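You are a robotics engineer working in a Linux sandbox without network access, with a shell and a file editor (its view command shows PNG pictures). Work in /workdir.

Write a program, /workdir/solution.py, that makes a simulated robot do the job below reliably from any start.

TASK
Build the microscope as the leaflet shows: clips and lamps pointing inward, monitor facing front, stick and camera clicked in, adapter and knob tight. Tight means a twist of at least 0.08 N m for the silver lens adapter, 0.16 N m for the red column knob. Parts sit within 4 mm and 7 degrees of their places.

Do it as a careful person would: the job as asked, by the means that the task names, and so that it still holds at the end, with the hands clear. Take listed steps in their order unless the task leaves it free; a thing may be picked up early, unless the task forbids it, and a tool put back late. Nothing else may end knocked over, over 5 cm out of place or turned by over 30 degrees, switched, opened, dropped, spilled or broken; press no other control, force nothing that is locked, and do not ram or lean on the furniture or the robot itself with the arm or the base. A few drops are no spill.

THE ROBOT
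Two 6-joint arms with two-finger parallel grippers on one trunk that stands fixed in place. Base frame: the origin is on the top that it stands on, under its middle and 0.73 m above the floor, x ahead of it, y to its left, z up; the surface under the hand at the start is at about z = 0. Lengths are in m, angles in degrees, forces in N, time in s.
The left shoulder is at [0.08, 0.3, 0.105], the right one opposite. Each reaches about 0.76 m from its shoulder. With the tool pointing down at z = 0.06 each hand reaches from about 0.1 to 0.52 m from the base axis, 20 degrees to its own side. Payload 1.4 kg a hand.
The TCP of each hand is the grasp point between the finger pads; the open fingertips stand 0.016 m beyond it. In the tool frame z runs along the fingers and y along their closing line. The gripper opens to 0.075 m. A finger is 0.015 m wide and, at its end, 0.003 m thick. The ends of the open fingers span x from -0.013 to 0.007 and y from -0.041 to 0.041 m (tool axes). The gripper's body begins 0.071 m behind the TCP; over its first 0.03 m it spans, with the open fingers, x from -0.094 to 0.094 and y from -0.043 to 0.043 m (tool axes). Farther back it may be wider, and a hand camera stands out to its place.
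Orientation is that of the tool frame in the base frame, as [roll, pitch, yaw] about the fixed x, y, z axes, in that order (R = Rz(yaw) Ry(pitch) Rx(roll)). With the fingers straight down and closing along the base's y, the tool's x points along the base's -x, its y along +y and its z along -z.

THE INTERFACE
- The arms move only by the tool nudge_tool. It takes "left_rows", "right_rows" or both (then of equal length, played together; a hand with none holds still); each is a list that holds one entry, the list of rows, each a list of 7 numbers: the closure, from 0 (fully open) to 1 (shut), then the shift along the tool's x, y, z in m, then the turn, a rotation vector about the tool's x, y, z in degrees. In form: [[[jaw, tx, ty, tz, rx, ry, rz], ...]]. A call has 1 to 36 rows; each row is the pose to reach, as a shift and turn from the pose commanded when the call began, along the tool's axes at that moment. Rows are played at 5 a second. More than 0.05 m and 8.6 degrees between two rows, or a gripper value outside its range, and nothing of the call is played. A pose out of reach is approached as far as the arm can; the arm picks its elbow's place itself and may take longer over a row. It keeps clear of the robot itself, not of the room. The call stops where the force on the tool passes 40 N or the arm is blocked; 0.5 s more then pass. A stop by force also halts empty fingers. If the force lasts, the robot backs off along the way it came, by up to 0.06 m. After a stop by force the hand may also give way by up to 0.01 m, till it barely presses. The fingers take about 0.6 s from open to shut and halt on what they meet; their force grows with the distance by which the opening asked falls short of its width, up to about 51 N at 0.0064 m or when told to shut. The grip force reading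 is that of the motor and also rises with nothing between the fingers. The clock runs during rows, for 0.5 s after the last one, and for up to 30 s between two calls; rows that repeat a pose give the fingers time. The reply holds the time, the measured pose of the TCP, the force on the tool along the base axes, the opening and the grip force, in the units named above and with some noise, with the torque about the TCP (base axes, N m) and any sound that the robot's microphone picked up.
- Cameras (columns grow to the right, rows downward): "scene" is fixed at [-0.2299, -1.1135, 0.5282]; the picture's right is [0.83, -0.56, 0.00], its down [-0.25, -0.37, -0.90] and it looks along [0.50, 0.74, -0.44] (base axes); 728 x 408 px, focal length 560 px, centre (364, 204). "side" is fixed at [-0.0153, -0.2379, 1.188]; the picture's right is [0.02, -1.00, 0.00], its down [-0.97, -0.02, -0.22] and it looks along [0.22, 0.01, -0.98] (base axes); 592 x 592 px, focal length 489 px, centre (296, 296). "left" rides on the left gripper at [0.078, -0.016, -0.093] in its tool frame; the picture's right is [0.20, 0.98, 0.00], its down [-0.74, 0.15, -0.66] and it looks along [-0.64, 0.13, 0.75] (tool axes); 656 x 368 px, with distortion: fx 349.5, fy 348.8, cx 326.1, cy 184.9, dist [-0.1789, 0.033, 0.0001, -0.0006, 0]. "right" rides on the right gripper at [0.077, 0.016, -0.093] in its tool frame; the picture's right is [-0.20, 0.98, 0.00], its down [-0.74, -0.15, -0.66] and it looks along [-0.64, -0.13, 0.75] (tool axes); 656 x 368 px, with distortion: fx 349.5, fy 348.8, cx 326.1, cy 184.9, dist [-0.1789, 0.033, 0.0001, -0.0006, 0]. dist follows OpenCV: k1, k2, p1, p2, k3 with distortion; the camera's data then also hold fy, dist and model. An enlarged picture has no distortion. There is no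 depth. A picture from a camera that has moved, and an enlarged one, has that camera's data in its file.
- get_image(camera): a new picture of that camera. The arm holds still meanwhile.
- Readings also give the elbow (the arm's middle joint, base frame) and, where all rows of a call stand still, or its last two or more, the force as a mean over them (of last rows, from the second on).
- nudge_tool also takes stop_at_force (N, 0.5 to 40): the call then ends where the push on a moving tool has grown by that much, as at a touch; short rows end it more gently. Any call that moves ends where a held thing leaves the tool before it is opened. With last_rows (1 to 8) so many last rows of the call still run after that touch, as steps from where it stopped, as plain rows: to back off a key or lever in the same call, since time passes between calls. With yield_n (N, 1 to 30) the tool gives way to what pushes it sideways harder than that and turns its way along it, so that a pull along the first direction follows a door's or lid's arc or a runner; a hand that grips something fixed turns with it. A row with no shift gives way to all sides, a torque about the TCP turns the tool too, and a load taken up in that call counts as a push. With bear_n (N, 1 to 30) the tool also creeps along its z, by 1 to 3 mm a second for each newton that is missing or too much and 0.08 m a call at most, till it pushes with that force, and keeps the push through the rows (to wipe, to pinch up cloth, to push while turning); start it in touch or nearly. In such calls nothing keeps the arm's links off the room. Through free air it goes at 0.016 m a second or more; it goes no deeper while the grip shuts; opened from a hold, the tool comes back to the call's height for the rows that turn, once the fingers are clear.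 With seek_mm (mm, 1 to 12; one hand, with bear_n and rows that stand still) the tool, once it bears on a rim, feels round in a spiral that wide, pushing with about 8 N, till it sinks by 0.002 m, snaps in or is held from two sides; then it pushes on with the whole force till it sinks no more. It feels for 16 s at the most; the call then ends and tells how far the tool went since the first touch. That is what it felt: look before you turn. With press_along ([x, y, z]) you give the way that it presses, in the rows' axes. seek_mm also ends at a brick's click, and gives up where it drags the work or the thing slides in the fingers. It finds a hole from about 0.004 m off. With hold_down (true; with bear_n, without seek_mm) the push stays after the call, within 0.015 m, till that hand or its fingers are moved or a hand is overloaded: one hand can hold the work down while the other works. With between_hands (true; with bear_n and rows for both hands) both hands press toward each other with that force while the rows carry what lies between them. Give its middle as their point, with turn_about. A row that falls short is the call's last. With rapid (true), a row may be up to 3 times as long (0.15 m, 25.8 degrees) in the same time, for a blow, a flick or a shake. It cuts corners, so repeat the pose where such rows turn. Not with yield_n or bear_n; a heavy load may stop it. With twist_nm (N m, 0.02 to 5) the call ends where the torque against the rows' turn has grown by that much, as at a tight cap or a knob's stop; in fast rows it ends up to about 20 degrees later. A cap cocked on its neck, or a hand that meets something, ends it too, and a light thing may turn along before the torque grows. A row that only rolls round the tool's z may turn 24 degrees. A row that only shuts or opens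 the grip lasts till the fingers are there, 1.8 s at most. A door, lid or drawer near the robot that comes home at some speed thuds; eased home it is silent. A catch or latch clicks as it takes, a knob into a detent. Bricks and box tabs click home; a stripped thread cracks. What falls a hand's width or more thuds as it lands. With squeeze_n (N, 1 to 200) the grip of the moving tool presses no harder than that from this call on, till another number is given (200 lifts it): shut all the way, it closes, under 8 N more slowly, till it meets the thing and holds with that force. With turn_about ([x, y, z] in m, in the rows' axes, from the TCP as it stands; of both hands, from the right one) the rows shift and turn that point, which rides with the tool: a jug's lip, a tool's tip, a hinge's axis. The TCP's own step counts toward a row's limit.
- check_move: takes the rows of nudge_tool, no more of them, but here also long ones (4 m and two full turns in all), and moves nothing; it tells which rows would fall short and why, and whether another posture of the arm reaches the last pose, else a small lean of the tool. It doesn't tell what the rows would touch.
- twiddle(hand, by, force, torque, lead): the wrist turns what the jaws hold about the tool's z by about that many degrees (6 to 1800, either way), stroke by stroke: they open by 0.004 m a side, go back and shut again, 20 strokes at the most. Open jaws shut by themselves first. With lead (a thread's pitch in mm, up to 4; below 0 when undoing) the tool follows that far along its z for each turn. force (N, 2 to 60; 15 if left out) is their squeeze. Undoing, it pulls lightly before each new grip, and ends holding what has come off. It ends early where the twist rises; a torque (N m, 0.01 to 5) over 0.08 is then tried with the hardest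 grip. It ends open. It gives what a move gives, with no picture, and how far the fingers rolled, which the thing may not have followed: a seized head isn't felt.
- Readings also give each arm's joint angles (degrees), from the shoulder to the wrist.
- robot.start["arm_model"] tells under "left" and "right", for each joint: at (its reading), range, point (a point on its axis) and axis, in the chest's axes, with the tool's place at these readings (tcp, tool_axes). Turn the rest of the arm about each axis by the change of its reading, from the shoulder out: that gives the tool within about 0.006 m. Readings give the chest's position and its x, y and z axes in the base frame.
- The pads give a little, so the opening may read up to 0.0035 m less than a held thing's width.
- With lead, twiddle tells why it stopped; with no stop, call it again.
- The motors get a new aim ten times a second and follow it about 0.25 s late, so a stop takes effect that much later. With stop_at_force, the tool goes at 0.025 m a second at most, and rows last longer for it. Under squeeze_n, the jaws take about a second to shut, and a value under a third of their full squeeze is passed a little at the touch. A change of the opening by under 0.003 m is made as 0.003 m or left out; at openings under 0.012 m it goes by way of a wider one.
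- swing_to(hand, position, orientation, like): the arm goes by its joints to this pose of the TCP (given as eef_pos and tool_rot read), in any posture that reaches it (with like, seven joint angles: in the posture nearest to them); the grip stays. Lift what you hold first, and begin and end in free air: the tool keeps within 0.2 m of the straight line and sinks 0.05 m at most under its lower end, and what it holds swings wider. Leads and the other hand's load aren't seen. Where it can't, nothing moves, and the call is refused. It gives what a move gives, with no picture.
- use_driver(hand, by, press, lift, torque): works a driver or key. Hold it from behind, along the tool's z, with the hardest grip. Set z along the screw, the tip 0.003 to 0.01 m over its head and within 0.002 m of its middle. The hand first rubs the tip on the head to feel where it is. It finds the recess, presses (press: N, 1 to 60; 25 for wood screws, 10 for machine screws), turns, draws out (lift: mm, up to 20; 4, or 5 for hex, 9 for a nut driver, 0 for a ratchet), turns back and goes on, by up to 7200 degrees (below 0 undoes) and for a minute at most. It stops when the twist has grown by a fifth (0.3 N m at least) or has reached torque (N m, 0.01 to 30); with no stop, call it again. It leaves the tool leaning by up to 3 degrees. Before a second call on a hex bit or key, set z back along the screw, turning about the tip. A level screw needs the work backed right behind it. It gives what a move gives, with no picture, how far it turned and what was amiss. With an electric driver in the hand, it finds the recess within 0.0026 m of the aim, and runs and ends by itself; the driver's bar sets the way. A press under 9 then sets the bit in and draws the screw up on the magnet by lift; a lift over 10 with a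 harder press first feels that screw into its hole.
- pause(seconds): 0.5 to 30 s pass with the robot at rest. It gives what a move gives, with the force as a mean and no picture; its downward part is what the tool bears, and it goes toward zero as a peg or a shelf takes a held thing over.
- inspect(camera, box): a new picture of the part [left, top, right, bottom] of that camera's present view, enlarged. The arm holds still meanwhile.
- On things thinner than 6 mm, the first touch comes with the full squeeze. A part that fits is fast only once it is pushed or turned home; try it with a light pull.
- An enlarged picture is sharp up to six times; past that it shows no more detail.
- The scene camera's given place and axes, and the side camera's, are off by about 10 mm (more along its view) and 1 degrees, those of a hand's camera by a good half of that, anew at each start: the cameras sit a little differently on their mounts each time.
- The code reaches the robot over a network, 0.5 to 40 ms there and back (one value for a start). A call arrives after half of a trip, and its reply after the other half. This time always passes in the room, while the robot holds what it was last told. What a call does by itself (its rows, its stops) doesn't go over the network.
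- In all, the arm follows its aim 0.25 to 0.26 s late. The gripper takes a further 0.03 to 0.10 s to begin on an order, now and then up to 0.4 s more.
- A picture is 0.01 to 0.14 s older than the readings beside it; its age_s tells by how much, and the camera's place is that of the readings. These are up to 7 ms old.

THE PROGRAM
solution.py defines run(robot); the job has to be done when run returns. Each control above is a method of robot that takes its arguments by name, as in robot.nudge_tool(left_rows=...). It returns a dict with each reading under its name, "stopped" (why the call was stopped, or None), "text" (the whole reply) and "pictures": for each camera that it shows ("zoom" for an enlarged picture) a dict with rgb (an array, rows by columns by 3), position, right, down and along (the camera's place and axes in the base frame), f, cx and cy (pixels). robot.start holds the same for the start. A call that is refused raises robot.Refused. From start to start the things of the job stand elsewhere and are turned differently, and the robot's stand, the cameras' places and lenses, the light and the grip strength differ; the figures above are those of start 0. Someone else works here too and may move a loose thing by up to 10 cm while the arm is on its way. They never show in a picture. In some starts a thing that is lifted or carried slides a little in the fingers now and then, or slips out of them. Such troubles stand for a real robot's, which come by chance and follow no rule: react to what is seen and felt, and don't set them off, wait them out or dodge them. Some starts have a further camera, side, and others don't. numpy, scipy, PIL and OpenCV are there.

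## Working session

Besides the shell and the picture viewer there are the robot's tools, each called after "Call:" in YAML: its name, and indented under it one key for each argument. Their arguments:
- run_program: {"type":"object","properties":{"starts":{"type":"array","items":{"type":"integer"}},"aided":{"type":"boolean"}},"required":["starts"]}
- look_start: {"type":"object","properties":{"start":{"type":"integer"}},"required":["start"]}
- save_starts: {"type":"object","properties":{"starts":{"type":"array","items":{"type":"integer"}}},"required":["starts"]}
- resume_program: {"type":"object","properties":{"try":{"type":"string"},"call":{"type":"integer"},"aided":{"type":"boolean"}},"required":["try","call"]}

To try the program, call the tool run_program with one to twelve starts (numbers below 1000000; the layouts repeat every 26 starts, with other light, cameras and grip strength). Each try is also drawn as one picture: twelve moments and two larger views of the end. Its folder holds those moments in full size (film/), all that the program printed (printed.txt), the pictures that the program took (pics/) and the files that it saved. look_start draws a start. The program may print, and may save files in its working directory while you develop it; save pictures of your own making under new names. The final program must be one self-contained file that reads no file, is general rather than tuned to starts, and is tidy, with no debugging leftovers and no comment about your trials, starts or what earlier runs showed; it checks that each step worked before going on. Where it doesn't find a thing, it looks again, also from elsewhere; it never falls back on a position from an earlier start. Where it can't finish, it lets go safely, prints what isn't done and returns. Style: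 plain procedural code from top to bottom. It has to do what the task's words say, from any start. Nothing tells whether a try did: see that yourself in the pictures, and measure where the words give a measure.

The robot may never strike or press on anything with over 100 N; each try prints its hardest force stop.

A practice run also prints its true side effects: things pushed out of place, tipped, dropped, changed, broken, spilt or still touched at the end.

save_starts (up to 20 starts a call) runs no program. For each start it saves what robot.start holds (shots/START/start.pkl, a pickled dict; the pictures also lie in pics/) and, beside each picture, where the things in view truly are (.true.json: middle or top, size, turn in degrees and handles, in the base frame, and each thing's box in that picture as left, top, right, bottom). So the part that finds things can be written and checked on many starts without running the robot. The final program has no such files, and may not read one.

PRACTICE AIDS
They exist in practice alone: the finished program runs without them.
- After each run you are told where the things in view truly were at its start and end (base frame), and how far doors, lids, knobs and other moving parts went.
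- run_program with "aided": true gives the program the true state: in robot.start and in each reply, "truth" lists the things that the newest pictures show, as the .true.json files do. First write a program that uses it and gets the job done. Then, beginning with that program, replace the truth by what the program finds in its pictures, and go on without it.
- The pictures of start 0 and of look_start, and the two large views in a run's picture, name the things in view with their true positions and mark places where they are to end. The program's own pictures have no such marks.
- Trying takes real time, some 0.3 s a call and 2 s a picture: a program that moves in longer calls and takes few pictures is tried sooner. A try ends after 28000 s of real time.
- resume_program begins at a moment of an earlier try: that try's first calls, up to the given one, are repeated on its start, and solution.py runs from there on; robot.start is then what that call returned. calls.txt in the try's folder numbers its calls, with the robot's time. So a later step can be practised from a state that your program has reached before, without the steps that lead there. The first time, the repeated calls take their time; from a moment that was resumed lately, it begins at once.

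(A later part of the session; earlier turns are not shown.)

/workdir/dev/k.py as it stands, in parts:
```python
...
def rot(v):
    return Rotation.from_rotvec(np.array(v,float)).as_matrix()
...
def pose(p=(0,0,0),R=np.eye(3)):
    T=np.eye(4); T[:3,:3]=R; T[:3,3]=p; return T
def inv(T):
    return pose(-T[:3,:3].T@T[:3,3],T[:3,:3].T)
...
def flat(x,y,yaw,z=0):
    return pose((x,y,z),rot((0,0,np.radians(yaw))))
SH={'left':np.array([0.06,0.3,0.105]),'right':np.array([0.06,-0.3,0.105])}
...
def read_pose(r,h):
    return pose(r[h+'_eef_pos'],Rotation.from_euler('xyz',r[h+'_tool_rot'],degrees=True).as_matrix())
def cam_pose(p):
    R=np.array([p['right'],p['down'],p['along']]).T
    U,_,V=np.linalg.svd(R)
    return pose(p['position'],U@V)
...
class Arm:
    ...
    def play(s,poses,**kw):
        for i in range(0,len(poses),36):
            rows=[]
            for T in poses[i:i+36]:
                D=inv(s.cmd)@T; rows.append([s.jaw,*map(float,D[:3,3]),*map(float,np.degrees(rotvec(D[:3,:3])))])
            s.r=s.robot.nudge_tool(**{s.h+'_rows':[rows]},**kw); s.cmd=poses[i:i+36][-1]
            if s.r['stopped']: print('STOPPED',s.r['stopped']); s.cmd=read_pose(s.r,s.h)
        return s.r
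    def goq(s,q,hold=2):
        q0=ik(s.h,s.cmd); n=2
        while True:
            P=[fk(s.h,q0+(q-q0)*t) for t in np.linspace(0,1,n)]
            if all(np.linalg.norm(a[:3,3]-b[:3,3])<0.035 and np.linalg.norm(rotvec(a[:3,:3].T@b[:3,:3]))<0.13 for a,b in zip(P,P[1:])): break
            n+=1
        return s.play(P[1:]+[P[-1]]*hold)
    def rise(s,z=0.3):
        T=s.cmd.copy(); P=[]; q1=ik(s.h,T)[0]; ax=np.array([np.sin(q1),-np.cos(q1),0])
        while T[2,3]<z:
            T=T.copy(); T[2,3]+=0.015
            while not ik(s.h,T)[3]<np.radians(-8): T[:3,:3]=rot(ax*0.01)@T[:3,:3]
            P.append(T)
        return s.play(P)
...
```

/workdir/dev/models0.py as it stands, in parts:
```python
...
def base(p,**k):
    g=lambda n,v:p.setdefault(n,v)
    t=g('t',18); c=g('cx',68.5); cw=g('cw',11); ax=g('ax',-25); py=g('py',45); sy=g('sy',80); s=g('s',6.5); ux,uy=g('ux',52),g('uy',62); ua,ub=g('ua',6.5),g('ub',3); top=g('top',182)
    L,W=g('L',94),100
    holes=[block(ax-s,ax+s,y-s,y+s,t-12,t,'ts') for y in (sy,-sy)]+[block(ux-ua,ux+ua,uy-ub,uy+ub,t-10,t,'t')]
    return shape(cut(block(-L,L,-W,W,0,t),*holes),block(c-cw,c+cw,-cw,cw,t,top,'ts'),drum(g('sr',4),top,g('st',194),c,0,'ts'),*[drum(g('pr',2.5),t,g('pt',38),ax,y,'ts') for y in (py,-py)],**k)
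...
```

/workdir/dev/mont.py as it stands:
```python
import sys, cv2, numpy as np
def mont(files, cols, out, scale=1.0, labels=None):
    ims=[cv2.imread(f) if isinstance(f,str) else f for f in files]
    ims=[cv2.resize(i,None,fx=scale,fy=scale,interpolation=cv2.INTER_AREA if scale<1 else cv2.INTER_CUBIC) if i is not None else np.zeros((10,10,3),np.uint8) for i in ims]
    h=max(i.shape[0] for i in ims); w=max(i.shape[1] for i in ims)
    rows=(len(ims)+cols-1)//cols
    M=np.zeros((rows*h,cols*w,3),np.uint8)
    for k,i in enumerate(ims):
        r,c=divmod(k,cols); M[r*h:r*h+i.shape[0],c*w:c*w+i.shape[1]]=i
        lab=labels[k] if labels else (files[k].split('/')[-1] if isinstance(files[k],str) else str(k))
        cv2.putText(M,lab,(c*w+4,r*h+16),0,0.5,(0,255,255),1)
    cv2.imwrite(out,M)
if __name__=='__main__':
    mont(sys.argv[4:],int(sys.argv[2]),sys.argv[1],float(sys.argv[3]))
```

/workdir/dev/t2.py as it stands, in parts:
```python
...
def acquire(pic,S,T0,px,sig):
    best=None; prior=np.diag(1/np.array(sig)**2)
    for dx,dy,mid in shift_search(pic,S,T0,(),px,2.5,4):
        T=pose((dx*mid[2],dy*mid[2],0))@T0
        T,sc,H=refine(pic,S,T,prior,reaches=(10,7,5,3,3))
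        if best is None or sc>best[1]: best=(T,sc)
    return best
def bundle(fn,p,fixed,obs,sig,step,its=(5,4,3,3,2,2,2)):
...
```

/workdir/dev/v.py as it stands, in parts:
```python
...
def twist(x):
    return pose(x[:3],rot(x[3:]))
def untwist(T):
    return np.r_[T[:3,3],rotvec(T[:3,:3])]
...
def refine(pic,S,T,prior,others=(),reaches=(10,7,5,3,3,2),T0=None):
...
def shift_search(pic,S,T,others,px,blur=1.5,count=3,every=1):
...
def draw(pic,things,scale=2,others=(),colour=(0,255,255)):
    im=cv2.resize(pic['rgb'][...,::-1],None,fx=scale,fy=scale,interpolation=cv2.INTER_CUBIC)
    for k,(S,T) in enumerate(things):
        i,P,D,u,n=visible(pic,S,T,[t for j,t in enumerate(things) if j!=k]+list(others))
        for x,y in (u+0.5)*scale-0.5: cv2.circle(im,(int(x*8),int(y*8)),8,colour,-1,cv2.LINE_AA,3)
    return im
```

View /workdir/tmp/a.png

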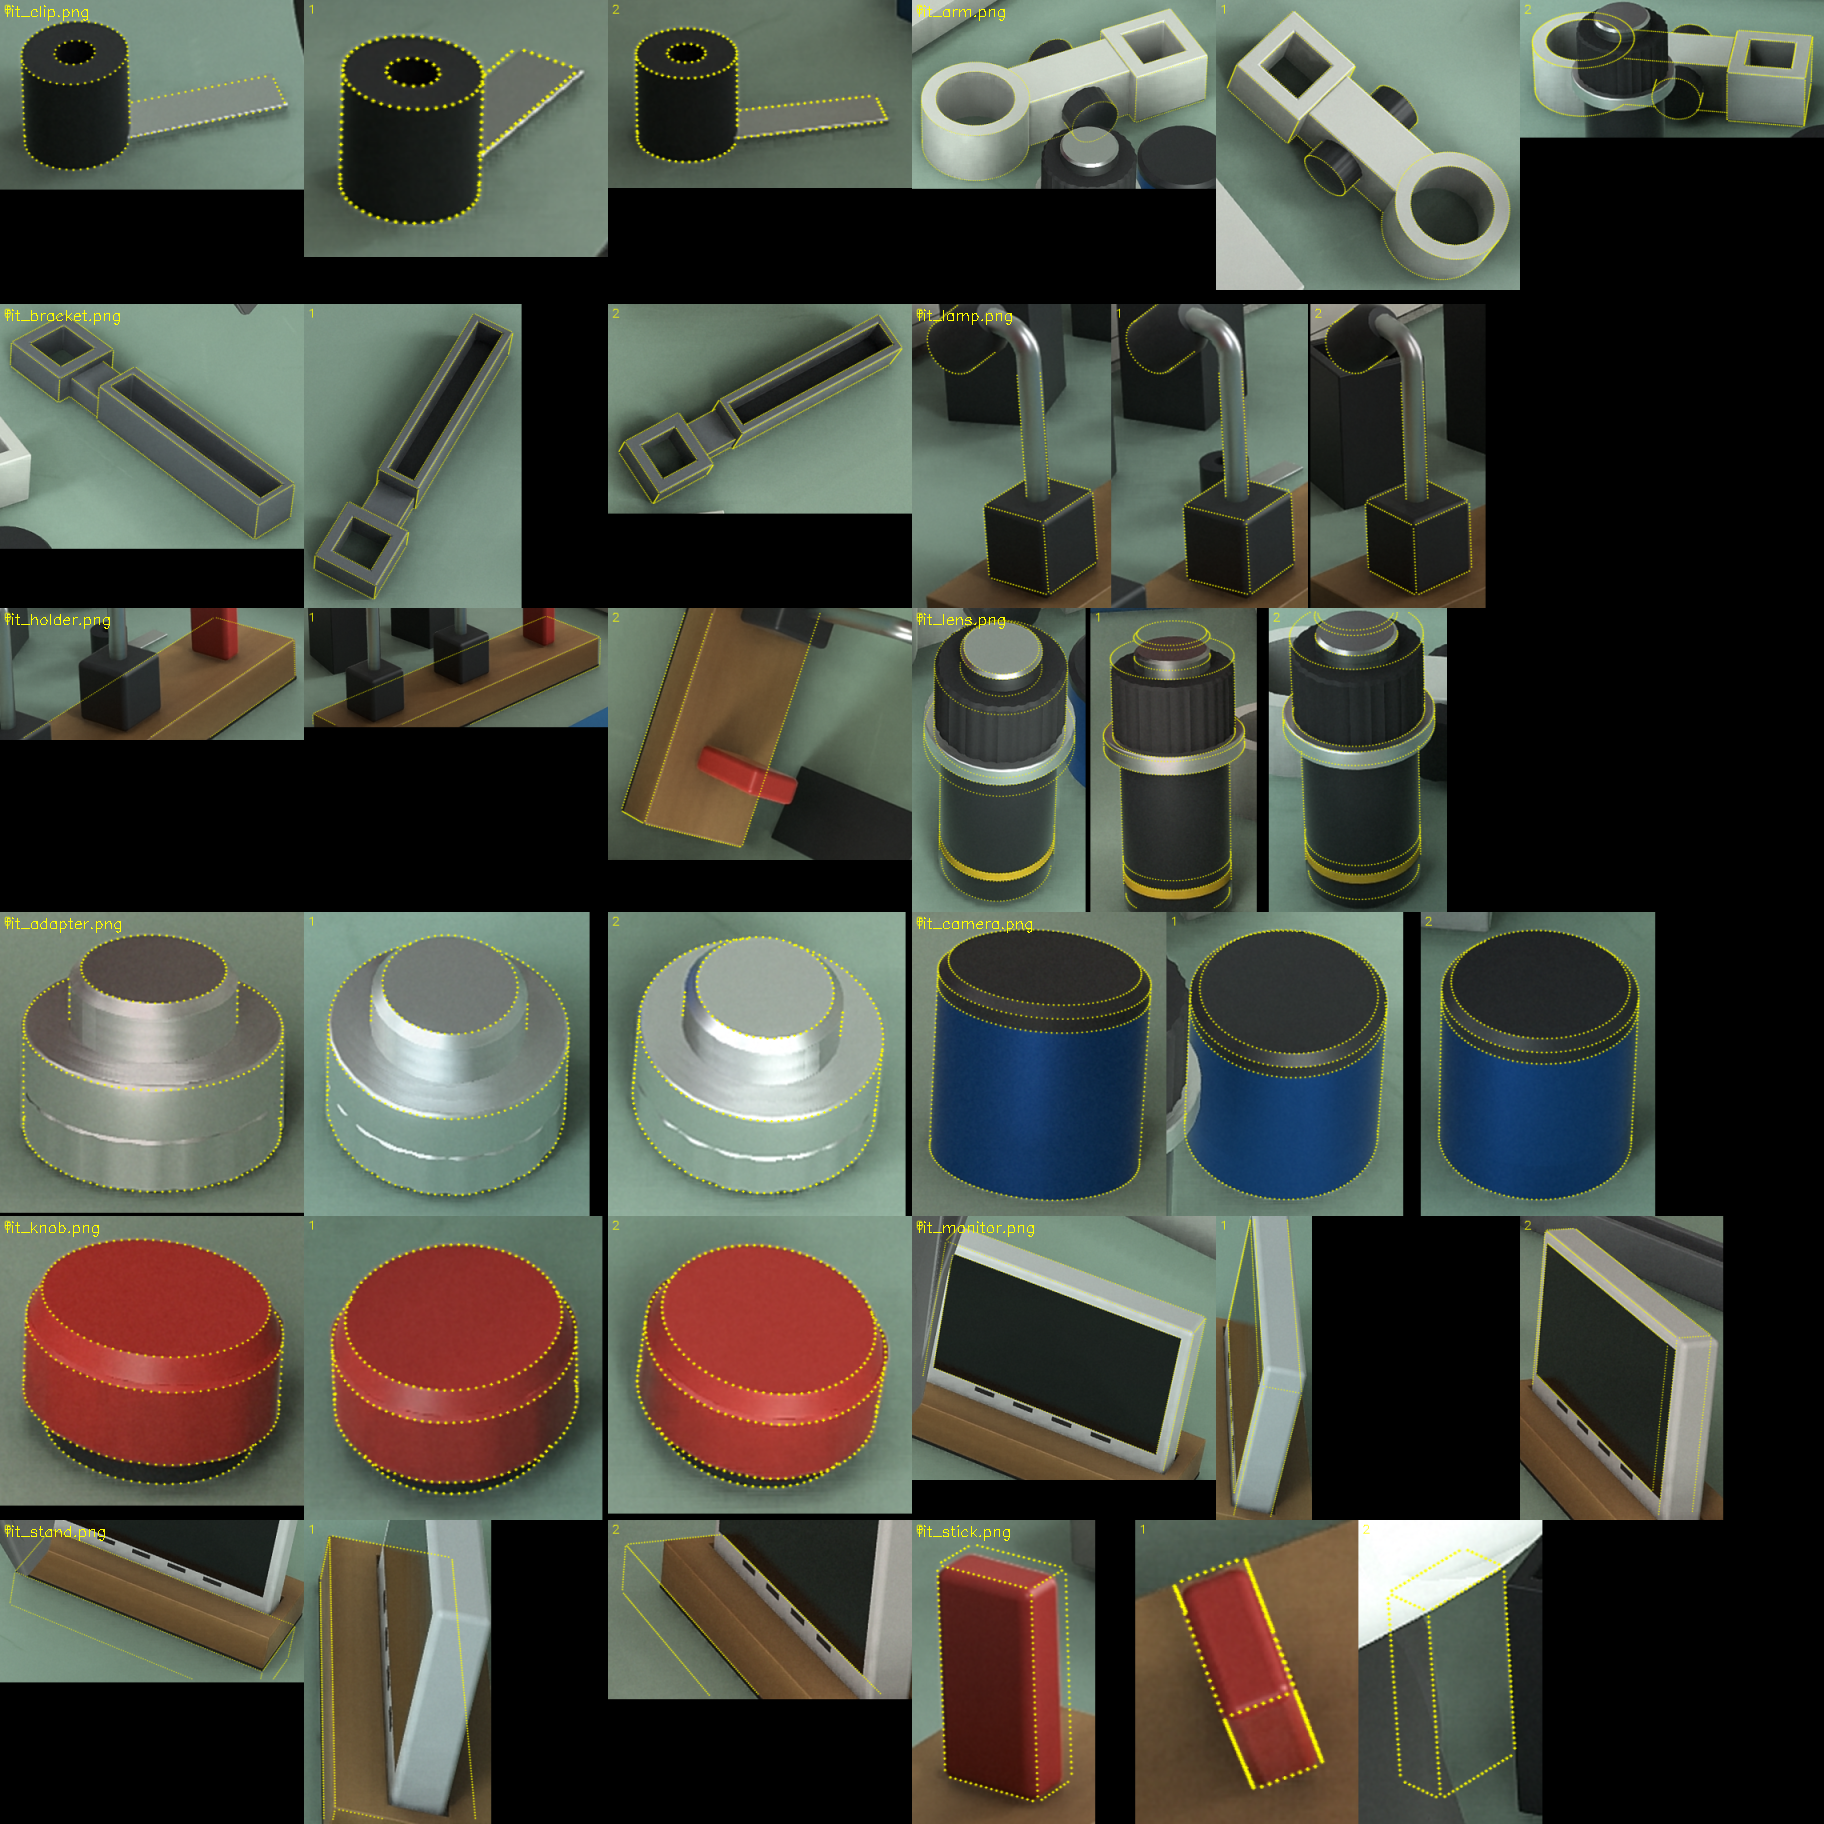

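```bash
cd /workdir/dev
cat > t3.py <<'EOF'
from t2 import *
log,th=pickle.load(open('/workdir/runs/006_start5/log.pkl','rb')); Ts=pickle.load(open('/workdir/tmp/baseT.pkl','rb'))
p={'top':186,'st':198}; S=base(p,step=0.0020003); obs=[dict(pic=l['pic'],T=T,T0=T) for l,T in zip(log,Ts)]; sig=[.02,.02,.02,.1,.1,.1]
log1,_=pickle.load(open('/workdir/runs/007_start1/log.pkl','rb'))
for l in log1:
    if l['name']=='gripper':
        pic=l['pic']; best=None
        for yaw in (-4,0,4):
            T0=inv(cam_pose(pic))@flat(0.31,0.165,yaw); r=acquire(pic,S,T0,70,[.03,.03,.03,.03,.03,.1])
            if best is None or r[1]>best[1]: best=r
        W=cam_pose(pic)@best[0]; print(l['cam'],best[1],untwist(W))
        if best[1]>0.3: obs.append(dict(pic=pic,T=best[0],T0=best[0]))
S=bundle(base,p,{},obs,sig,0.0020003,its=(8,6,5,4,3,3,2,2,2))
print(np.array([o['sc'] for o in obs]).round(2))
mont([draw(o['pic'],[(S,o['T'])],2) for o in obs[10:11]+obs[24:25]],1,'/workdir/tmp/a.png')
pickle.dump(p,open('/workdir/tmp/basep.pkl','wb'))
EOF
python3 t3.py
```

```text
scene 0.6553265436655354 [ 0.2666  0.1734  0.0213  0.0102  0.0071 -0.01  ]
side 0 [ 0.3296  0.2472  0.026   0.      0.     -0.0698]
scene 0.6622744030468907 [ 0.2665  0.1742  0.0208  0.0113  0.0083 -0.0088]
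side 0 [ 0.3297  0.2475  0.0262  0.      0.     -0.0698]
scene 0.6612191722203772 [ 0.2666  0.1743  0.0208  0.0115  0.0084 -0.011 ]
side 0 [ 0.3297  0.2475  0.0262  0.      0.     -0.0698]
scene 0.6607403250456517 [ 0.2666  0.1744  0.0208  0.0116  0.0083 -0.011 ]
side 0 [ 0.3297  0.2475  0.0262  0.      0.     -0.0698]
scene 0.6545729495553838 [ 0.2666  0.1743  0.0208  0.0114  0.0074 -0.0101]
side 0.4045073191559721 [ 0.2752  0.1277 -0.0207 -0.0003  0.0002  0.0766]
scene 0.665309935644674 [ 0.2666  0.1736  0.021   0.0106  0.0083 -0.0103]
side 0 [ 0.3298  0.2479  0.0263  0.      0.     -0.0698]
   top=183.75(0.18) st=197.00(0.20) t=16.54(0.11) cx=68.55(0.08) cw=10.78(0.02) ax=-24.88(0.05) py=44.94(0.08) sy=79.80(0.05) s=6.22(0.03) ux=52.04(0.11) uy=61.75(0.07) ua=6.37(0.10) ub=2.50(0.07) L=94.80(0.03) sr=3.62(0.05) pr=2.24(0.05) pt=36.02(0.29) {}
[0.54 0.65 0.66 0.68 0.7  0.66 0.65 0.5  0.54 0.67 0.63 0.66 0.64 0.66 0.49 0.65 0.66 0.63 0.61 0.67 0.64 0.53 0.61 0.66 0.7  0.71 0.7  0.7  0.7  0.4  0.71]
```

```bash
cd /workdir; cat >> dev/k.py <<'EOF'
def fk_many(h,Q):
    ax=[(0,0,1),(0,1,0),(0,1,0),(0,1,0),(-1,0,0),(0,0,-1)]
    off=[SH[h],(0.02,0,0),(0,0,0.264),(0.245,0,0.06),(0,0,-0.074),(0,0,0)]
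    T=np.eye(4); out=[]
    for i,(a,o) in enumerate(zip(ax,off)):
        S=np.tile(pose(o),(len(Q),1,1)); S[:,:3,:3]=rot(np.outer(Q[:,i],a)); T=T@S; out.append(T)
    out.append(T@pose((-0.044,0,-0.1662),np.diag([-1,1,-1.])))
    return np.stack(out,1)
EOF
cat > dev/sample.py <<'EOF'
from k import *
import pickle,time
def sample(h,X,P,n,rng):
    Q=np.radians(rng.uniform([-80,-50,-60,-85,-70,-110],[80,70,60,-8,70,110],(400000,6))); F=fk_many(h,Q); T=F[:,-1]; C=T@X
    p=np.einsum('nji,nj->ni',C[:,:3,:3],P-C[:,:3,3]); s=1 if h=='right' else -1
    pts=np.einsum('nij,kj->nki',T[:,:3,:3],np.array([[0,0.04,0.016],[0,-0.04,0.016],[-0.1,0.05,-0.07],[-0.1,-0.05,-0.07],[0.09,0,-0.09],[-0.04,0,-0.25]]))+T[:,None,:3,3]
    ok=(pts[...,2].min(1)>0.25)&(pts[...,0].max(1)<0.52)&(pts[...,0].min(1)>0.15)&((s*pts[...,1]).max(1)<0.2)&(F[:,2,0,3]>-0.05)&(F[:,4,2,3]>0.3)
    ok&=(np.hypot(*(C[:,:2,3]-SH[h][:2]).T)>0.15)&(p[:,2]>0.2)&(p[:,2]<0.55)&(np.abs(p[:,0]/p[:,2])<0.45)&(np.abs(p[:,1]/p[:,2]+0.1)<0.25)
    Q=Q[ok]; print(h,len(Q)); sel=[0]
    while len(sel)<n: sel.append(np.linalg.norm(Q[:,None]-Q[sel],axis=2).min(1).argmax())
    Q=list(Q[sel]); out=[Q.pop(0)]
    while Q: out.append(Q.pop(int(np.argmin([np.abs(q-out[-1]).max() for q in Q]))))
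    return np.array(out)
if __name__=='__main__':
    d=pickle.load(open('/workdir/shots/18/start.pkl','rb')); out={}
    for h in SH:
        X=inv(read_pose(d,h))@cam_pose(d['pictures'][h]); out[h]=sample(h,X,np.array([0.33,-0.05,0.04]),30,np.random.default_rng(0)); print(np.degrees(out[h]).std(0))
    pickle.dump(out,open('/workdir/tmp/calq.pkl','wb'))
EOF
cd dev; time python3 sample.py; cd ..; cat > solution.py <<'EOF'
import sys, pickle
sys.path.insert(0,'/workdir/dev')
from k import *
def run(robot):
    log=[]; Q=pickle.load(open('/workdir/tmp/calq.pkl','rb'))
    A={h:Arm(robot,h) for h in SH}
    for a in A.values(): a.rise(0.3)
    def snap(a,name,box=(40,0,616,368)):
        z=robot.inspect(camera=a.h,box=list(box))['pictures']['zoom']
        log.append(dict(name=name,pic=z,hand=a.h,cmd=a.cmd,r={k:v for k,v in a.r.items() if k not in('pictures','truth')}))
    for h,a in A.items():
        a.goq(np.radians([40 if h=='left' else -40,-20,0,-30,0,0]))
    for h,a in A.items():
        for q in Q[h]:
            a.goq(q,3); snap(a,'cal')
        q=Q[h][15]; a.goq(q,3); snap(a,'back')
        for j in range(6):
            for s in (1,-1):
                d=np.zeros(6); d[j]=np.radians(5)*s; a.goq(q+d,1); a.goq(q,3); snap(a,'back')
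        a.goq(np.radians([40 if h=='left' else -40,-20,0,-30,0,0]))
        for jaw in (0,0.25,0.5,0.75,1,0):
            a.jaw=jaw; a.play([a.cmd]*6); snap(a,'fingers',(100,80,560,368))
    pickle.dump(log,open('log.pkl','wb'))
EOF
```

```text
left 165
[20.806  13.3818 17.4194 13.6502 28.8161 80.293 ]
right 102
[21.1508 12.0988 12.9717  7.307  26.6514 77.1335]
real	0m2.650s
user	0m2.152s
sys	0m0.701s
```

View /workdir/tmp/a.png

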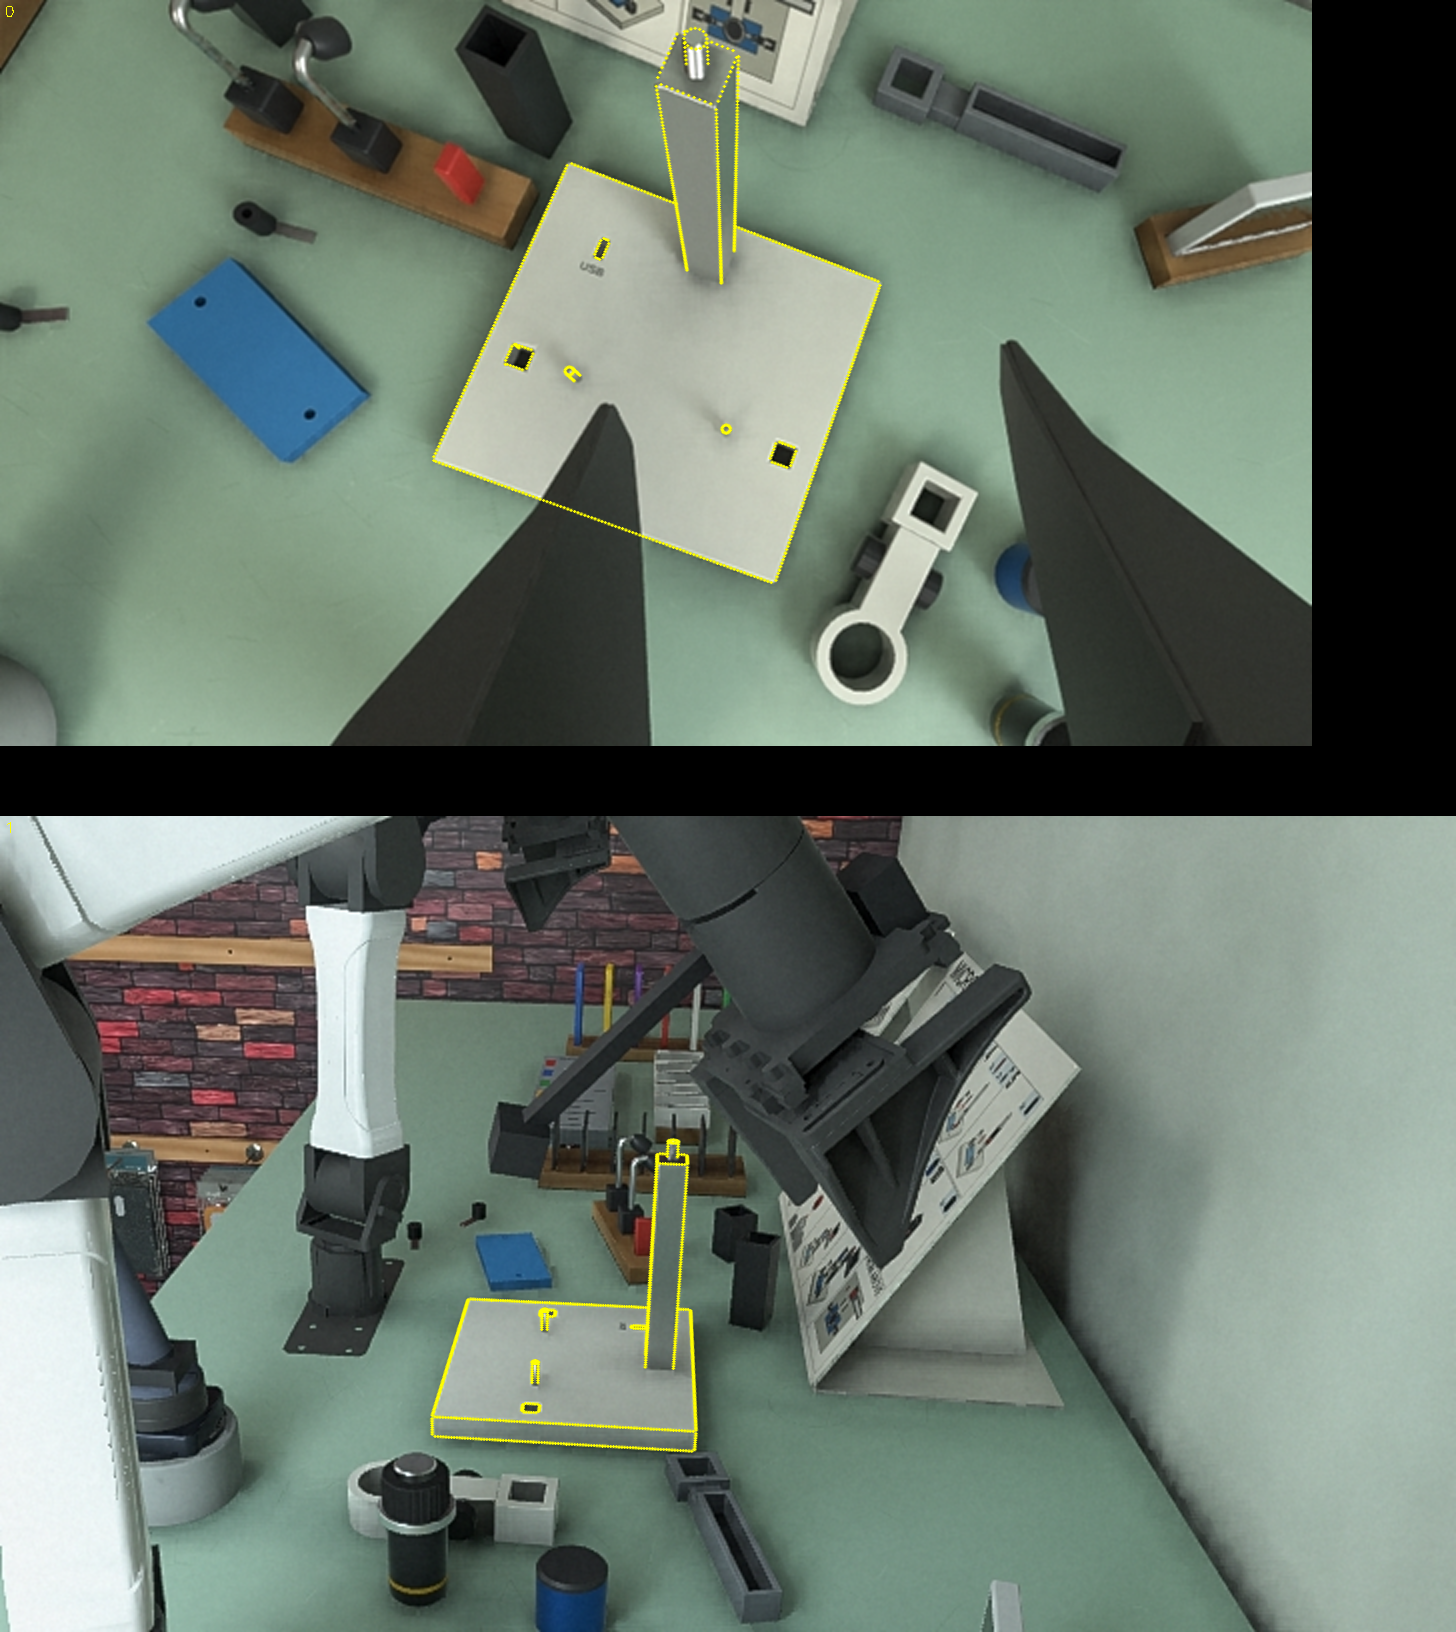

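Call:
run_program:
  starts: [18,21]

```text
start 18: the program ran to its end; ended at 251 s after 226 calls; force stops 0; side effects: none; picture: runs/008_start18/film.png
truly, at the start (base frame, m): blue stage plate middle [0.257, 0.123, 0.005], turned -80.0 degrees; stage clip middle [0.177, 0.234, 0.007], turned -125.0 degrees; spot lamp middle [0.377, 0.249, 0.051], turned 1.0 degrees; stage clip middle [0.242, 0.256, 0.007], turned -76.0 degrees; spot lamp middle [0.379, 0.189, 0.051], turned 1.0 degrees; long column sleeve middle [0.451, 0.12, 0.039], turned -106.0 degrees; short column sleeve middle [0.435, 0.193, 0.023], turned -105.0 degrees; focus arm middle [0.194, -0.218, 0.014], turned -97.0 degrees; zoom lens middle [0.165, -0.323, 0.046], turned -90.0 degrees; grey monitor bracket middle [0.506, -0.208, 0.011], turned -96.0 degrees; small monitor middle [0.524, -0.378, 0.045], turned -82.0 degrees; red memory stick middle [0.369, 0.131, 0.031], turned -89.0 degrees; silver lens adapter middle [0.254, -0.315, 0.012], turned -88.0 degrees; blue camera middle [0.349, -0.325, 0.021], turned -79.0 degrees; red column knob middle [0.305, -0.453, 0.009], turned -93.0 degrees; black divider middle [0.397, 0.402, 0.036], turned 0.0 degrees
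truly, at the end (base frame, m): blue stage plate middle [0.257, 0.123, 0.005], turned -80.0 degrees; stage clip middle [0.177, 0.234, 0.007], turned -125.0 degrees; spot lamp middle [0.377, 0.249, 0.051], turned 1.0 degrees; stage clip middle [0.242, 0.256, 0.007], turned -76.0 degrees; spot lamp middle [0.379, 0.189, 0.051], turned 1.0 degrees; long column sleeve middle [0.451, 0.12, 0.039], turned -106.0 degrees; short column sleeve middle [0.435, 0.193, 0.023], turned -105.0 degrees; focus arm middle [0.194, -0.218, 0.014], turned -97.0 degrees; zoom lens middle [0.165, -0.323, 0.046], turned -90.0 degrees; grey monitor bracket middle [0.506, -0.208, 0.011], turned -96.0 degrees; small monitor middle [0.524, -0.378, 0.045], turned -82.0 degrees; red memory stick middle [0.369, 0.131, 0.031], turned -89.0 degrees; silver lens adapter middle [0.254, -0.315, 0.012], turned -88.0 degrees; blue camera middle [0.349, -0.325, 0.021], turned -79.0 degrees; red column knob middle [0.305, -0.453, 0.009], turned -93.0 degrees; black divider middle [0.269, 0.402, 0.036], turned 0.0 degrees

start 21: the program ran to its end; ended at 243 s after 226 calls; force stops 0; side effects: none; picture: runs/008_start21/film.png
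truly, at the start (base frame, m): blue stage plate middle [0.164, 0.024, 0.005], turned -89.0 degrees; stage clip middle [0.269, 0.124, 0.007], turned -108.0 degrees; spot lamp middle [0.39, 0.235, 0.051], turned -15.0 degrees; stage clip middle [0.276, 0.236, 0.007], turned -69.0 degrees; spot lamp middle [0.375, 0.177, 0.051], turned -15.0 degrees; long column sleeve middle [0.451, 0.062, 0.039], turned -125.0 degrees; short column sleeve middle [0.45, 0.16, 0.023], turned -96.0 degrees; focus arm middle [0.253, -0.237, 0.014], turned -81.0 degrees; zoom lens middle [0.165, -0.325, 0.046], turned -126.0 degrees; grey monitor bracket middle [0.508, -0.238, 0.011], turned -65.0 degrees; small monitor middle [0.409, -0.451, 0.045], turned -87.0 degrees; red memory stick middle [0.35, 0.124, 0.031], turned -105.0 degrees; silver lens adapter middle [0.244, -0.37, 0.012], turned -128.0 degrees; blue camera middle [0.378, -0.315, 0.021], turned -115.0 degrees; red column knob middle [0.309, -0.447, 0.009], turned -112.0 degrees; black divider middle [0.397, 0.402, 0.036], turned 0.0 degrees
truly, at the end (base frame, m): blue stage plate middle [0.164, 0.024, 0.005], turned -89.0 degrees; stage clip middle [0.269, 0.124, 0.007], turned -108.0 degrees; spot lamp middle [0.39, 0.235, 0.051], turned -15.0 degrees; stage clip middle [0.276, 0.236, 0.007], turned -69.0 degrees; spot lamp middle [0.375, 0.177, 0.051], turned -15.0 degrees; long column sleeve middle [0.451, 0.062, 0.039], turned -125.0 degrees; short column sleeve middle [0.45, 0.16, 0.023], turned -96.0 degrees; focus arm middle [0.253, -0.237, 0.014], turned -81.0 degrees; zoom lens middle [0.165, -0.325, 0.046], turned -126.0 degrees; grey monitor bracket middle [0.508, -0.238, 0.011], turned -65.0 degrees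; small monitor middle [0.409, -0.451, 0.045], turned -87.0 degrees; red memory stick middle [0.35, 0.124, 0.031], turned -105.0 degrees; silver lens adapter middle [0.244, -0.37, 0.012], turned -128.0 degrees; blue camera middle [0.378, -0.315, 0.021], turned -115.0 degrees; red column knob middle [0.309, -0.447, 0.009], turned -112.0 degrees; black divider middle [0.269, 0.402, 0.036], turned 0.0 degrees
```

```bash
cd /workdir/dev; cat > t4.py <<'EOF'
from t2 import *
p=pickle.load(open('/workdir/tmp/basep.pkl','rb')); S=base(p,step=0.0040003)
prior=np.diag(1/np.array([.03,.03,.03,.1,.1,.1])**2)
def fit(pic,W,px=70,rolls=(-0.06,-0.03,0,0.03,0.06),dzs=(-0.015,0,0.015)):
    T0=inv(cam_pose(pic))@W; best=(T0,0)
    for roll in rolls:
      for dz in dzs:
        T1=pose((0,0,dz),rot((0,0,roll)))@T0
        for dx,dy,mid in shift_search(pic,S,T1,(),px,2.5,1):
            T=pose(R=rot((-dy,dx,0)))@T1
            T,sc,H=refine(pic,S,T,prior,reaches=(12,8,5,3))
            if sc>best[1]: best=(T,sc)
    return refine(pic,S,best[0],prior)
for f in sys.argv[1:]:
    log=pickle.load(open(f+'/log.pkl','rb')); best=(0,None)
    for l in log[:4]:
        for x in (0.29,0.35):
          for y in (-0.08,0,0.05):
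            T,sc,H=fit(l['pic'],flat(x,y,0),100,(-0.1,0,0.1),(0,))
            if sc>best[0]: best=(sc,untwist(cam_pose(l['pic'])@T))
    print(best); W=flat(best[1][0],best[1][1],np.degrees(best[1][5]))
    for l in log:
        if l['name']!='fingers': l['T'],l['sc'],l['H']=fit(l['pic'],W)
    print(np.array([l.get('sc',0) for l in log]).round(2))
    for l in log: l['pic']={k:v for k,v in l['pic'].items() if isinstance(k,str) and k!='soft'}
    pickle.dump((log,W),open(f+'/fit.pkl','wb'))
EOF
(python3 t4.py ../runs/008_start18 & python3 t4.py ../runs/008_start21; wait)
```

```text
(np.float64(0.6738718717385865), array([ 0.2939, -0.0523, -0.0145,  0.0338,  0.0898,  0.0098]))
[0.41 0.54 0.66 0.67 0.68 0.58 0.53 0.45 0.57 0.7  0.61 0.72 0.44 0.42 0.61 0.5  0.61 0.67 0.59 0.44 0.61 0.55 0.62 0.49 0.62 0.58 0.6  0.43 0.5  0.58 0.51 0.53 0.51
 0.52 0.51 0.52 0.5  0.52 0.5  0.49 0.51 0.51 0.52 0.   0.   0.   0.   0.   0.   0.61 0.29 0.27 0.41 0.41 0.55 0.59 0.47 0.58 0.47 0.44 0.54 0.62 0.45 0.58 0.52 0.63
 0.5  0.44 0.43 0.42 0.6  0.53 0.43 0.45 0.54 0.51 0.48 0.49 0.43 0.52 0.53 0.52 0.52 0.52 0.51 0.52 0.51 0.52 0.52 0.51 0.51 0.52 0.   0.   0.   0.   0.   0.  ]
(np.float64(0.6887810231861038), array([ 0.3181, -0.0611, -0.016 ,  0.0308, -0.0026, -0.0161]))
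[0.4  0.57 0.67 0.69 0.68 0.57 0.59 0.52 0.64 0.73 0.65 0.68 0.5  0.54 0.63 0.61 0.61 0.72 0.53 0.51 0.69 0.58 0.62 0.6  0.62 0.56 0.57 0.58 0.65 0.56 0.61 0.62 0.6
 0.6  0.61 0.62 0.6  0.62 0.61 0.6  0.61 0.61 0.61 0.   0.   0.   0.   0.   0.   0.64 0.49 0.35 0.45 0.5  0.59 0.64 0.55 0.63 0.57 0.49 0.58 0.67 0.5  0.63 0.55 0.71
 0.64 0.49 0.49 0.48 0.65 0.56 0.51 0.48 0.61 0.6  0.55 0.57 0.46 0.55 0.57 0.55 0.55 0.56 0.56 0.55 0.56 0.56 0.55 0.56 0.55 0.56 0.   0.   0.   0.   0.   0.  ]
```

```bash
cd /workdir/dev; cat > t5.py <<'EOF'
from t2 import *
from scipy.optimize import least_squares
AX=np.array([(0,0,1),(0,1,0),(0,1,0),(0,1,0),(-1,0,0),(0,0,-1.)])
def torque(h,Q):
    F=fk_many(h,Q); m=[0,1.4,1.0,0.45,0.4,0.75]; com=np.array([(0,0,0),(0,0,0.13),(0.12,0,0.05),(0.0,0,-0.05),(0,0,-0.01),(0,0,-0.08)])
    c=np.einsum('nkij,kj->nki',F[:,:6,:3,:3],com)+F[:,:6,:3,3]; a=np.einsum('nkij,kj->nki',F[:,:6,:3,:3],AX); out=np.zeros((len(Q),6))
    for j in range(6):
        for k in range(j,6): out[:,j]+=(np.cross(c[:,k]-F[:,j,:3,3],[0,0,-9.81*m[k]])*a[:,j]).sum(1)
    return out
if __name__=='__main__':
 for f in sys.argv[1:]:
  log,W=pickle.load(open(f+'/fit.pkl','rb'))
  for h in SH:
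    L=[l for l in log if l['hand']==h and l['name']=='back']
    print(h,'backlash test: camera error in camera frame, mm/deg')
    E=np.array([untwist(inv(cam_pose(l['pic']))@W@inv(l['T'])) for l in L]); E=np.c_[E[:,:3]*1000,np.degrees(E[:,3:])]
    print((E-E.mean(0)).round(2)[:13] if f==sys.argv[1] and h=='left' else E.std(0))
    L=[l for l in log if l['hand']==h and l['name']=='cal' and l['sc']>0.4]
    X0=inv(read_pose(L[0]['r'],h))@cam_pose(L[0]['pic'])
    Q=np.array([ik(h,cam_pose(l['pic'])@inv(X0)) for l in L]); tau=torque(h,Q)
    for mode in ('offs','comp','comp+sign'):
        def res(x,raw=False):
            dq=x[:6]+(tau*x[15:21] if 'comp' in mode else 0)+(np.tanh(tau/0.05)*x[21:27] if 'sign' in mode else 0)
            C=fk_many(h,Q+dq)[:,-1]@X0@twist(x[6:12]); Wb=W@flat(x[12],x[13],np.degrees(x[14])); out=[];E=[]
            for l,c in zip(L,C):
                e=untwist(inv(l['T'])@inv(c)@Wb); E.append(e)
                cov=np.linalg.inv(l['H'])*9+np.diag([3e-4]*3+[1e-3]*3)**2
                out.append(np.linalg.cholesky(np.linalg.inv(cov)).T@e)
            if raw: return np.array(E)
            return np.r_[np.concatenate(out),x[:6]/0.05,x[6:9]/0.005,x[9:12]/0.01,x[12:15]/0.05,x[15:]/0.05]
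        s=least_squares(res,np.zeros(27),loss='soft_l1'); x=s.x; E=res(x,True)
        print(mode,'cost',round(s.cost,1),'med|err| mm',np.median(abs(E[:,:3]),0)*1000,'deg',np.degrees(np.median(abs(E[:,3:]),0)))
        print('    offs',np.degrees(x[:6]).round(2),'cam',(x[6:9]*1000).round(1),np.degrees(x[9:12]).round(2),'base',(x[12:14]*1000).round(1),np.degrees(x[14]).round(2),'comp',np.degrees(x[15:21]).round(2),'sign',np.degrees(x[21:27]).round(2))
EOF
python3 t5.py ../runs/008_start18 ../runs/008_start21
```

```text
left backlash test: camera error in camera frame, mm/deg
[[ 0.51 -0.85  0.63 -0.02 -0.07  0.1 ]
 [-2.41  1.1   0.12 -0.03  0.2  -0.24]
 [ 1.38 -0.46  0.55  0.02 -0.11  0.1 ]
 [ 0.04 -0.29  0.89  0.02  0.07  0.12]
 [ 0.99  0.36  0.31  0.01 -0.15 -0.06]
 [-0.33  0.23  0.22  0.01  0.07  0.03]
 [ 1.11  0.35 -0.33  0.05 -0.17 -0.04]
 [ 0.07  0.32  0.12  0.03 -0.02 -0.05]
 [ 0.1  -1.57 -0.84 -0.2  -0.02  0.01]
 [ 1.01 -1.08 -0.36 -0.05 -0.07  0.17]
 [-0.24  0.43 -0.44  0.05 -0.   -0.05]
 [-1.24  0.9  -0.47  0.05  0.08 -0.1 ]
 [-0.97  0.56 -0.38  0.07  0.18  0.02]]
offs cost 95.0 med|err| mm [0.6613 0.675  0.9746] deg [0.2051 0.306  0.1809]
    offs [ 0.29  0.01  0.4  -4.73  1.65  1.24] cam [5.6 0.3 8.6] [-0.45 -0.21 -0.29] base [ 37.3 -20. ] -0.66 comp [0. 0. 0. 0. 0. 0.] sign [0. 0. 0. 0. 0. 0.]
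comp cost 73.9 med|err| mm [0.5547 0.3282 0.5507] deg [0.139  0.3334 0.1795]
    offs [ 0.27 -1.05  0.58 -4.85  1.56  1.11] cam [4.4 0.7 9.2] [-0.29 -0.14 -0.2 ] base [ 36.3 -18.5] -0.65 comp [-0.    0.12  0.03  0.25  0.56  0.  ] sign [0. 0. 0. 0. 0. 0.]
comp+sign cost 72.9 med|err| mm [0.5456 0.2927 0.5713] deg [0.1387 0.3308 0.1908]
    offs [ 0.28 -0.53  0.3  -2.42  1.57  1.12] cam [4.3 0.8 9.1] [-0.3  -0.14 -0.2 ] base [ 36.2 -18.4] -0.65 comp [-0.    0.12  0.03  0.22  0.68  0.  ] sign [-0.   -0.53  0.3  -2.42 -0.06  0.  ]
right backlash test: camera error in camera frame, mm/deg
[0.8184 0.9171 0.7845 0.087  0.1514 0.0724]
offs cost 70.0 med|err| mm [0.5777 0.494  0.7461] deg [0.1505 0.3215 0.1543]
    offs [ 0.45 -0.62  1.67 -0.33 -0.26 -1.55] cam [2.1 6.6 2.7] [-0.02  0.48  0.2 ] base [ 15.3 -16.4] -0.03 comp [0. 0. 0. 0. 0. 0.] sign [0. 0. 0. 0. 0. 0.]
comp cost 52.2 med|err| mm [0.4922 0.5241 0.786 ] deg [0.1037 0.2224 0.1356]
    offs [ 0.53 -1.48  2.88 -0.67 -0.11 -1.41] cam [1.9 7.1 2.6] [0.09 0.54 0.25] base [ 14.2 -17.4] -0.11 comp [-0.    0.11 -0.16  0.37  0.32  0.  ] sign [0. 0. 0. 0. 0. 0.]
comp+sign cost 51.7 med|err| mm [0.5249 0.5317 0.7611] deg [0.1118 0.2176 0.1348]
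    offs [ 0.54 -0.75  1.46 -0.35 -0.11 -1.4 ] cam [1.9 7.1 2.6] [0.09 0.54 0.24] base [ 14.2 -17.5] -0.11 comp [-0.    0.11 -0.16  0.39  0.24  0.  ] sign [ 0.   -0.75  1.46 -0.34  0.03  0.  ]
left backlash test: camera error in camera frame, mm/deg
[0.5792 0.5516 0.2174 0.0246 0.0306 0.0992]
offs cost 80.2 med|err| mm [0.6056 0.6445 1.0699] deg [0.164  0.3809 0.2013]
    offs [-0.18 -0.31  0.89 -1.95  1.76 -1.93] cam [ 0.2 -3.8 -7.2] [-0.4  -0.16 -0.23] base [ -2.1 -14.6] 0.44 comp [0. 0. 0. 0. 0. 0.] sign [0. 0. 0. 0. 0. 0.]
comp cost 53.1 med|err| mm [0.4919 0.4342 0.6707] deg [0.1182 0.3707 0.1761]
    offs [-0.22 -1.59  1.54 -2.3   1.64 -2.11] cam [-0.7 -2.9 -7.2] [-0.2  -0.13 -0.16] base [ -3.8 -12.6] 0.49 comp [ 0.    0.15 -0.02  0.41  0.53  0.  ] sign [0. 0. 0. 0. 0. 0.]
comp+sign cost 52.5 med|err| mm [0.5235 0.4987 0.6679] deg [0.1288 0.3698 0.177 ]
    offs [-0.21 -0.81  0.81 -1.16  1.65 -2.1 ] cam [-0.7 -2.7 -7.3] [-0.2  -0.13 -0.16] base [ -3.9 -12.5] 0.48 comp [-0.    0.15 -0.02  0.39  0.62 -0.  ] sign [ 0.   -0.81  0.81 -1.16 -0.03  0.  ]
right backlash test: camera error in camera frame, mm/deg
[0.1835 0.49   0.378  0.0882 0.0543 0.0754]
offs cost 111.4 med|err| mm [0.7628 0.6307 0.9845] deg [0.3478 0.6087 0.1909]
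    offs [-0.41 -0.84  2.17  0.6   0.71  4.01] cam [-5.3  1.6  1.2] [-0.2  -0.22  0.08] base [-10.4  -9.8] 0.4 comp [0. 0. 0. 0. 0. 0.] sign [0. 0. 0. 0. 0. 0.]
comp cost 83.7 med|err| mm [0.3821 0.4776 1.0119] deg [0.3569 0.3842 0.1551]
    offs [-0.27 -1.96  3.19  0.14  0.94  4.23] cam [-5.4  2.1  1.7] [-0.   -0.19  0.12] base [-11.3 -10.9] 0.27 comp [-0.    0.13 -0.13  0.59  0.5   0.  ] sign [0. 0. 0. 0. 0. 0.]
comp+sign cost 83.1 med|err| mm [0.3879 0.588  0.9794] deg [0.3613 0.3823 0.1434]
    offs [-0.27 -0.99  1.62  0.07  0.94  4.24] cam [-5.4  2.2  1.8] [ 0.01 -0.19  0.11] base [-11.3 -10.9] 0.27 comp [ 0.    0.14 -0.13  0.61  0.42 -0.  ] sign [ 0.   -0.99  1.62  0.07  0.04  0.  ]
```

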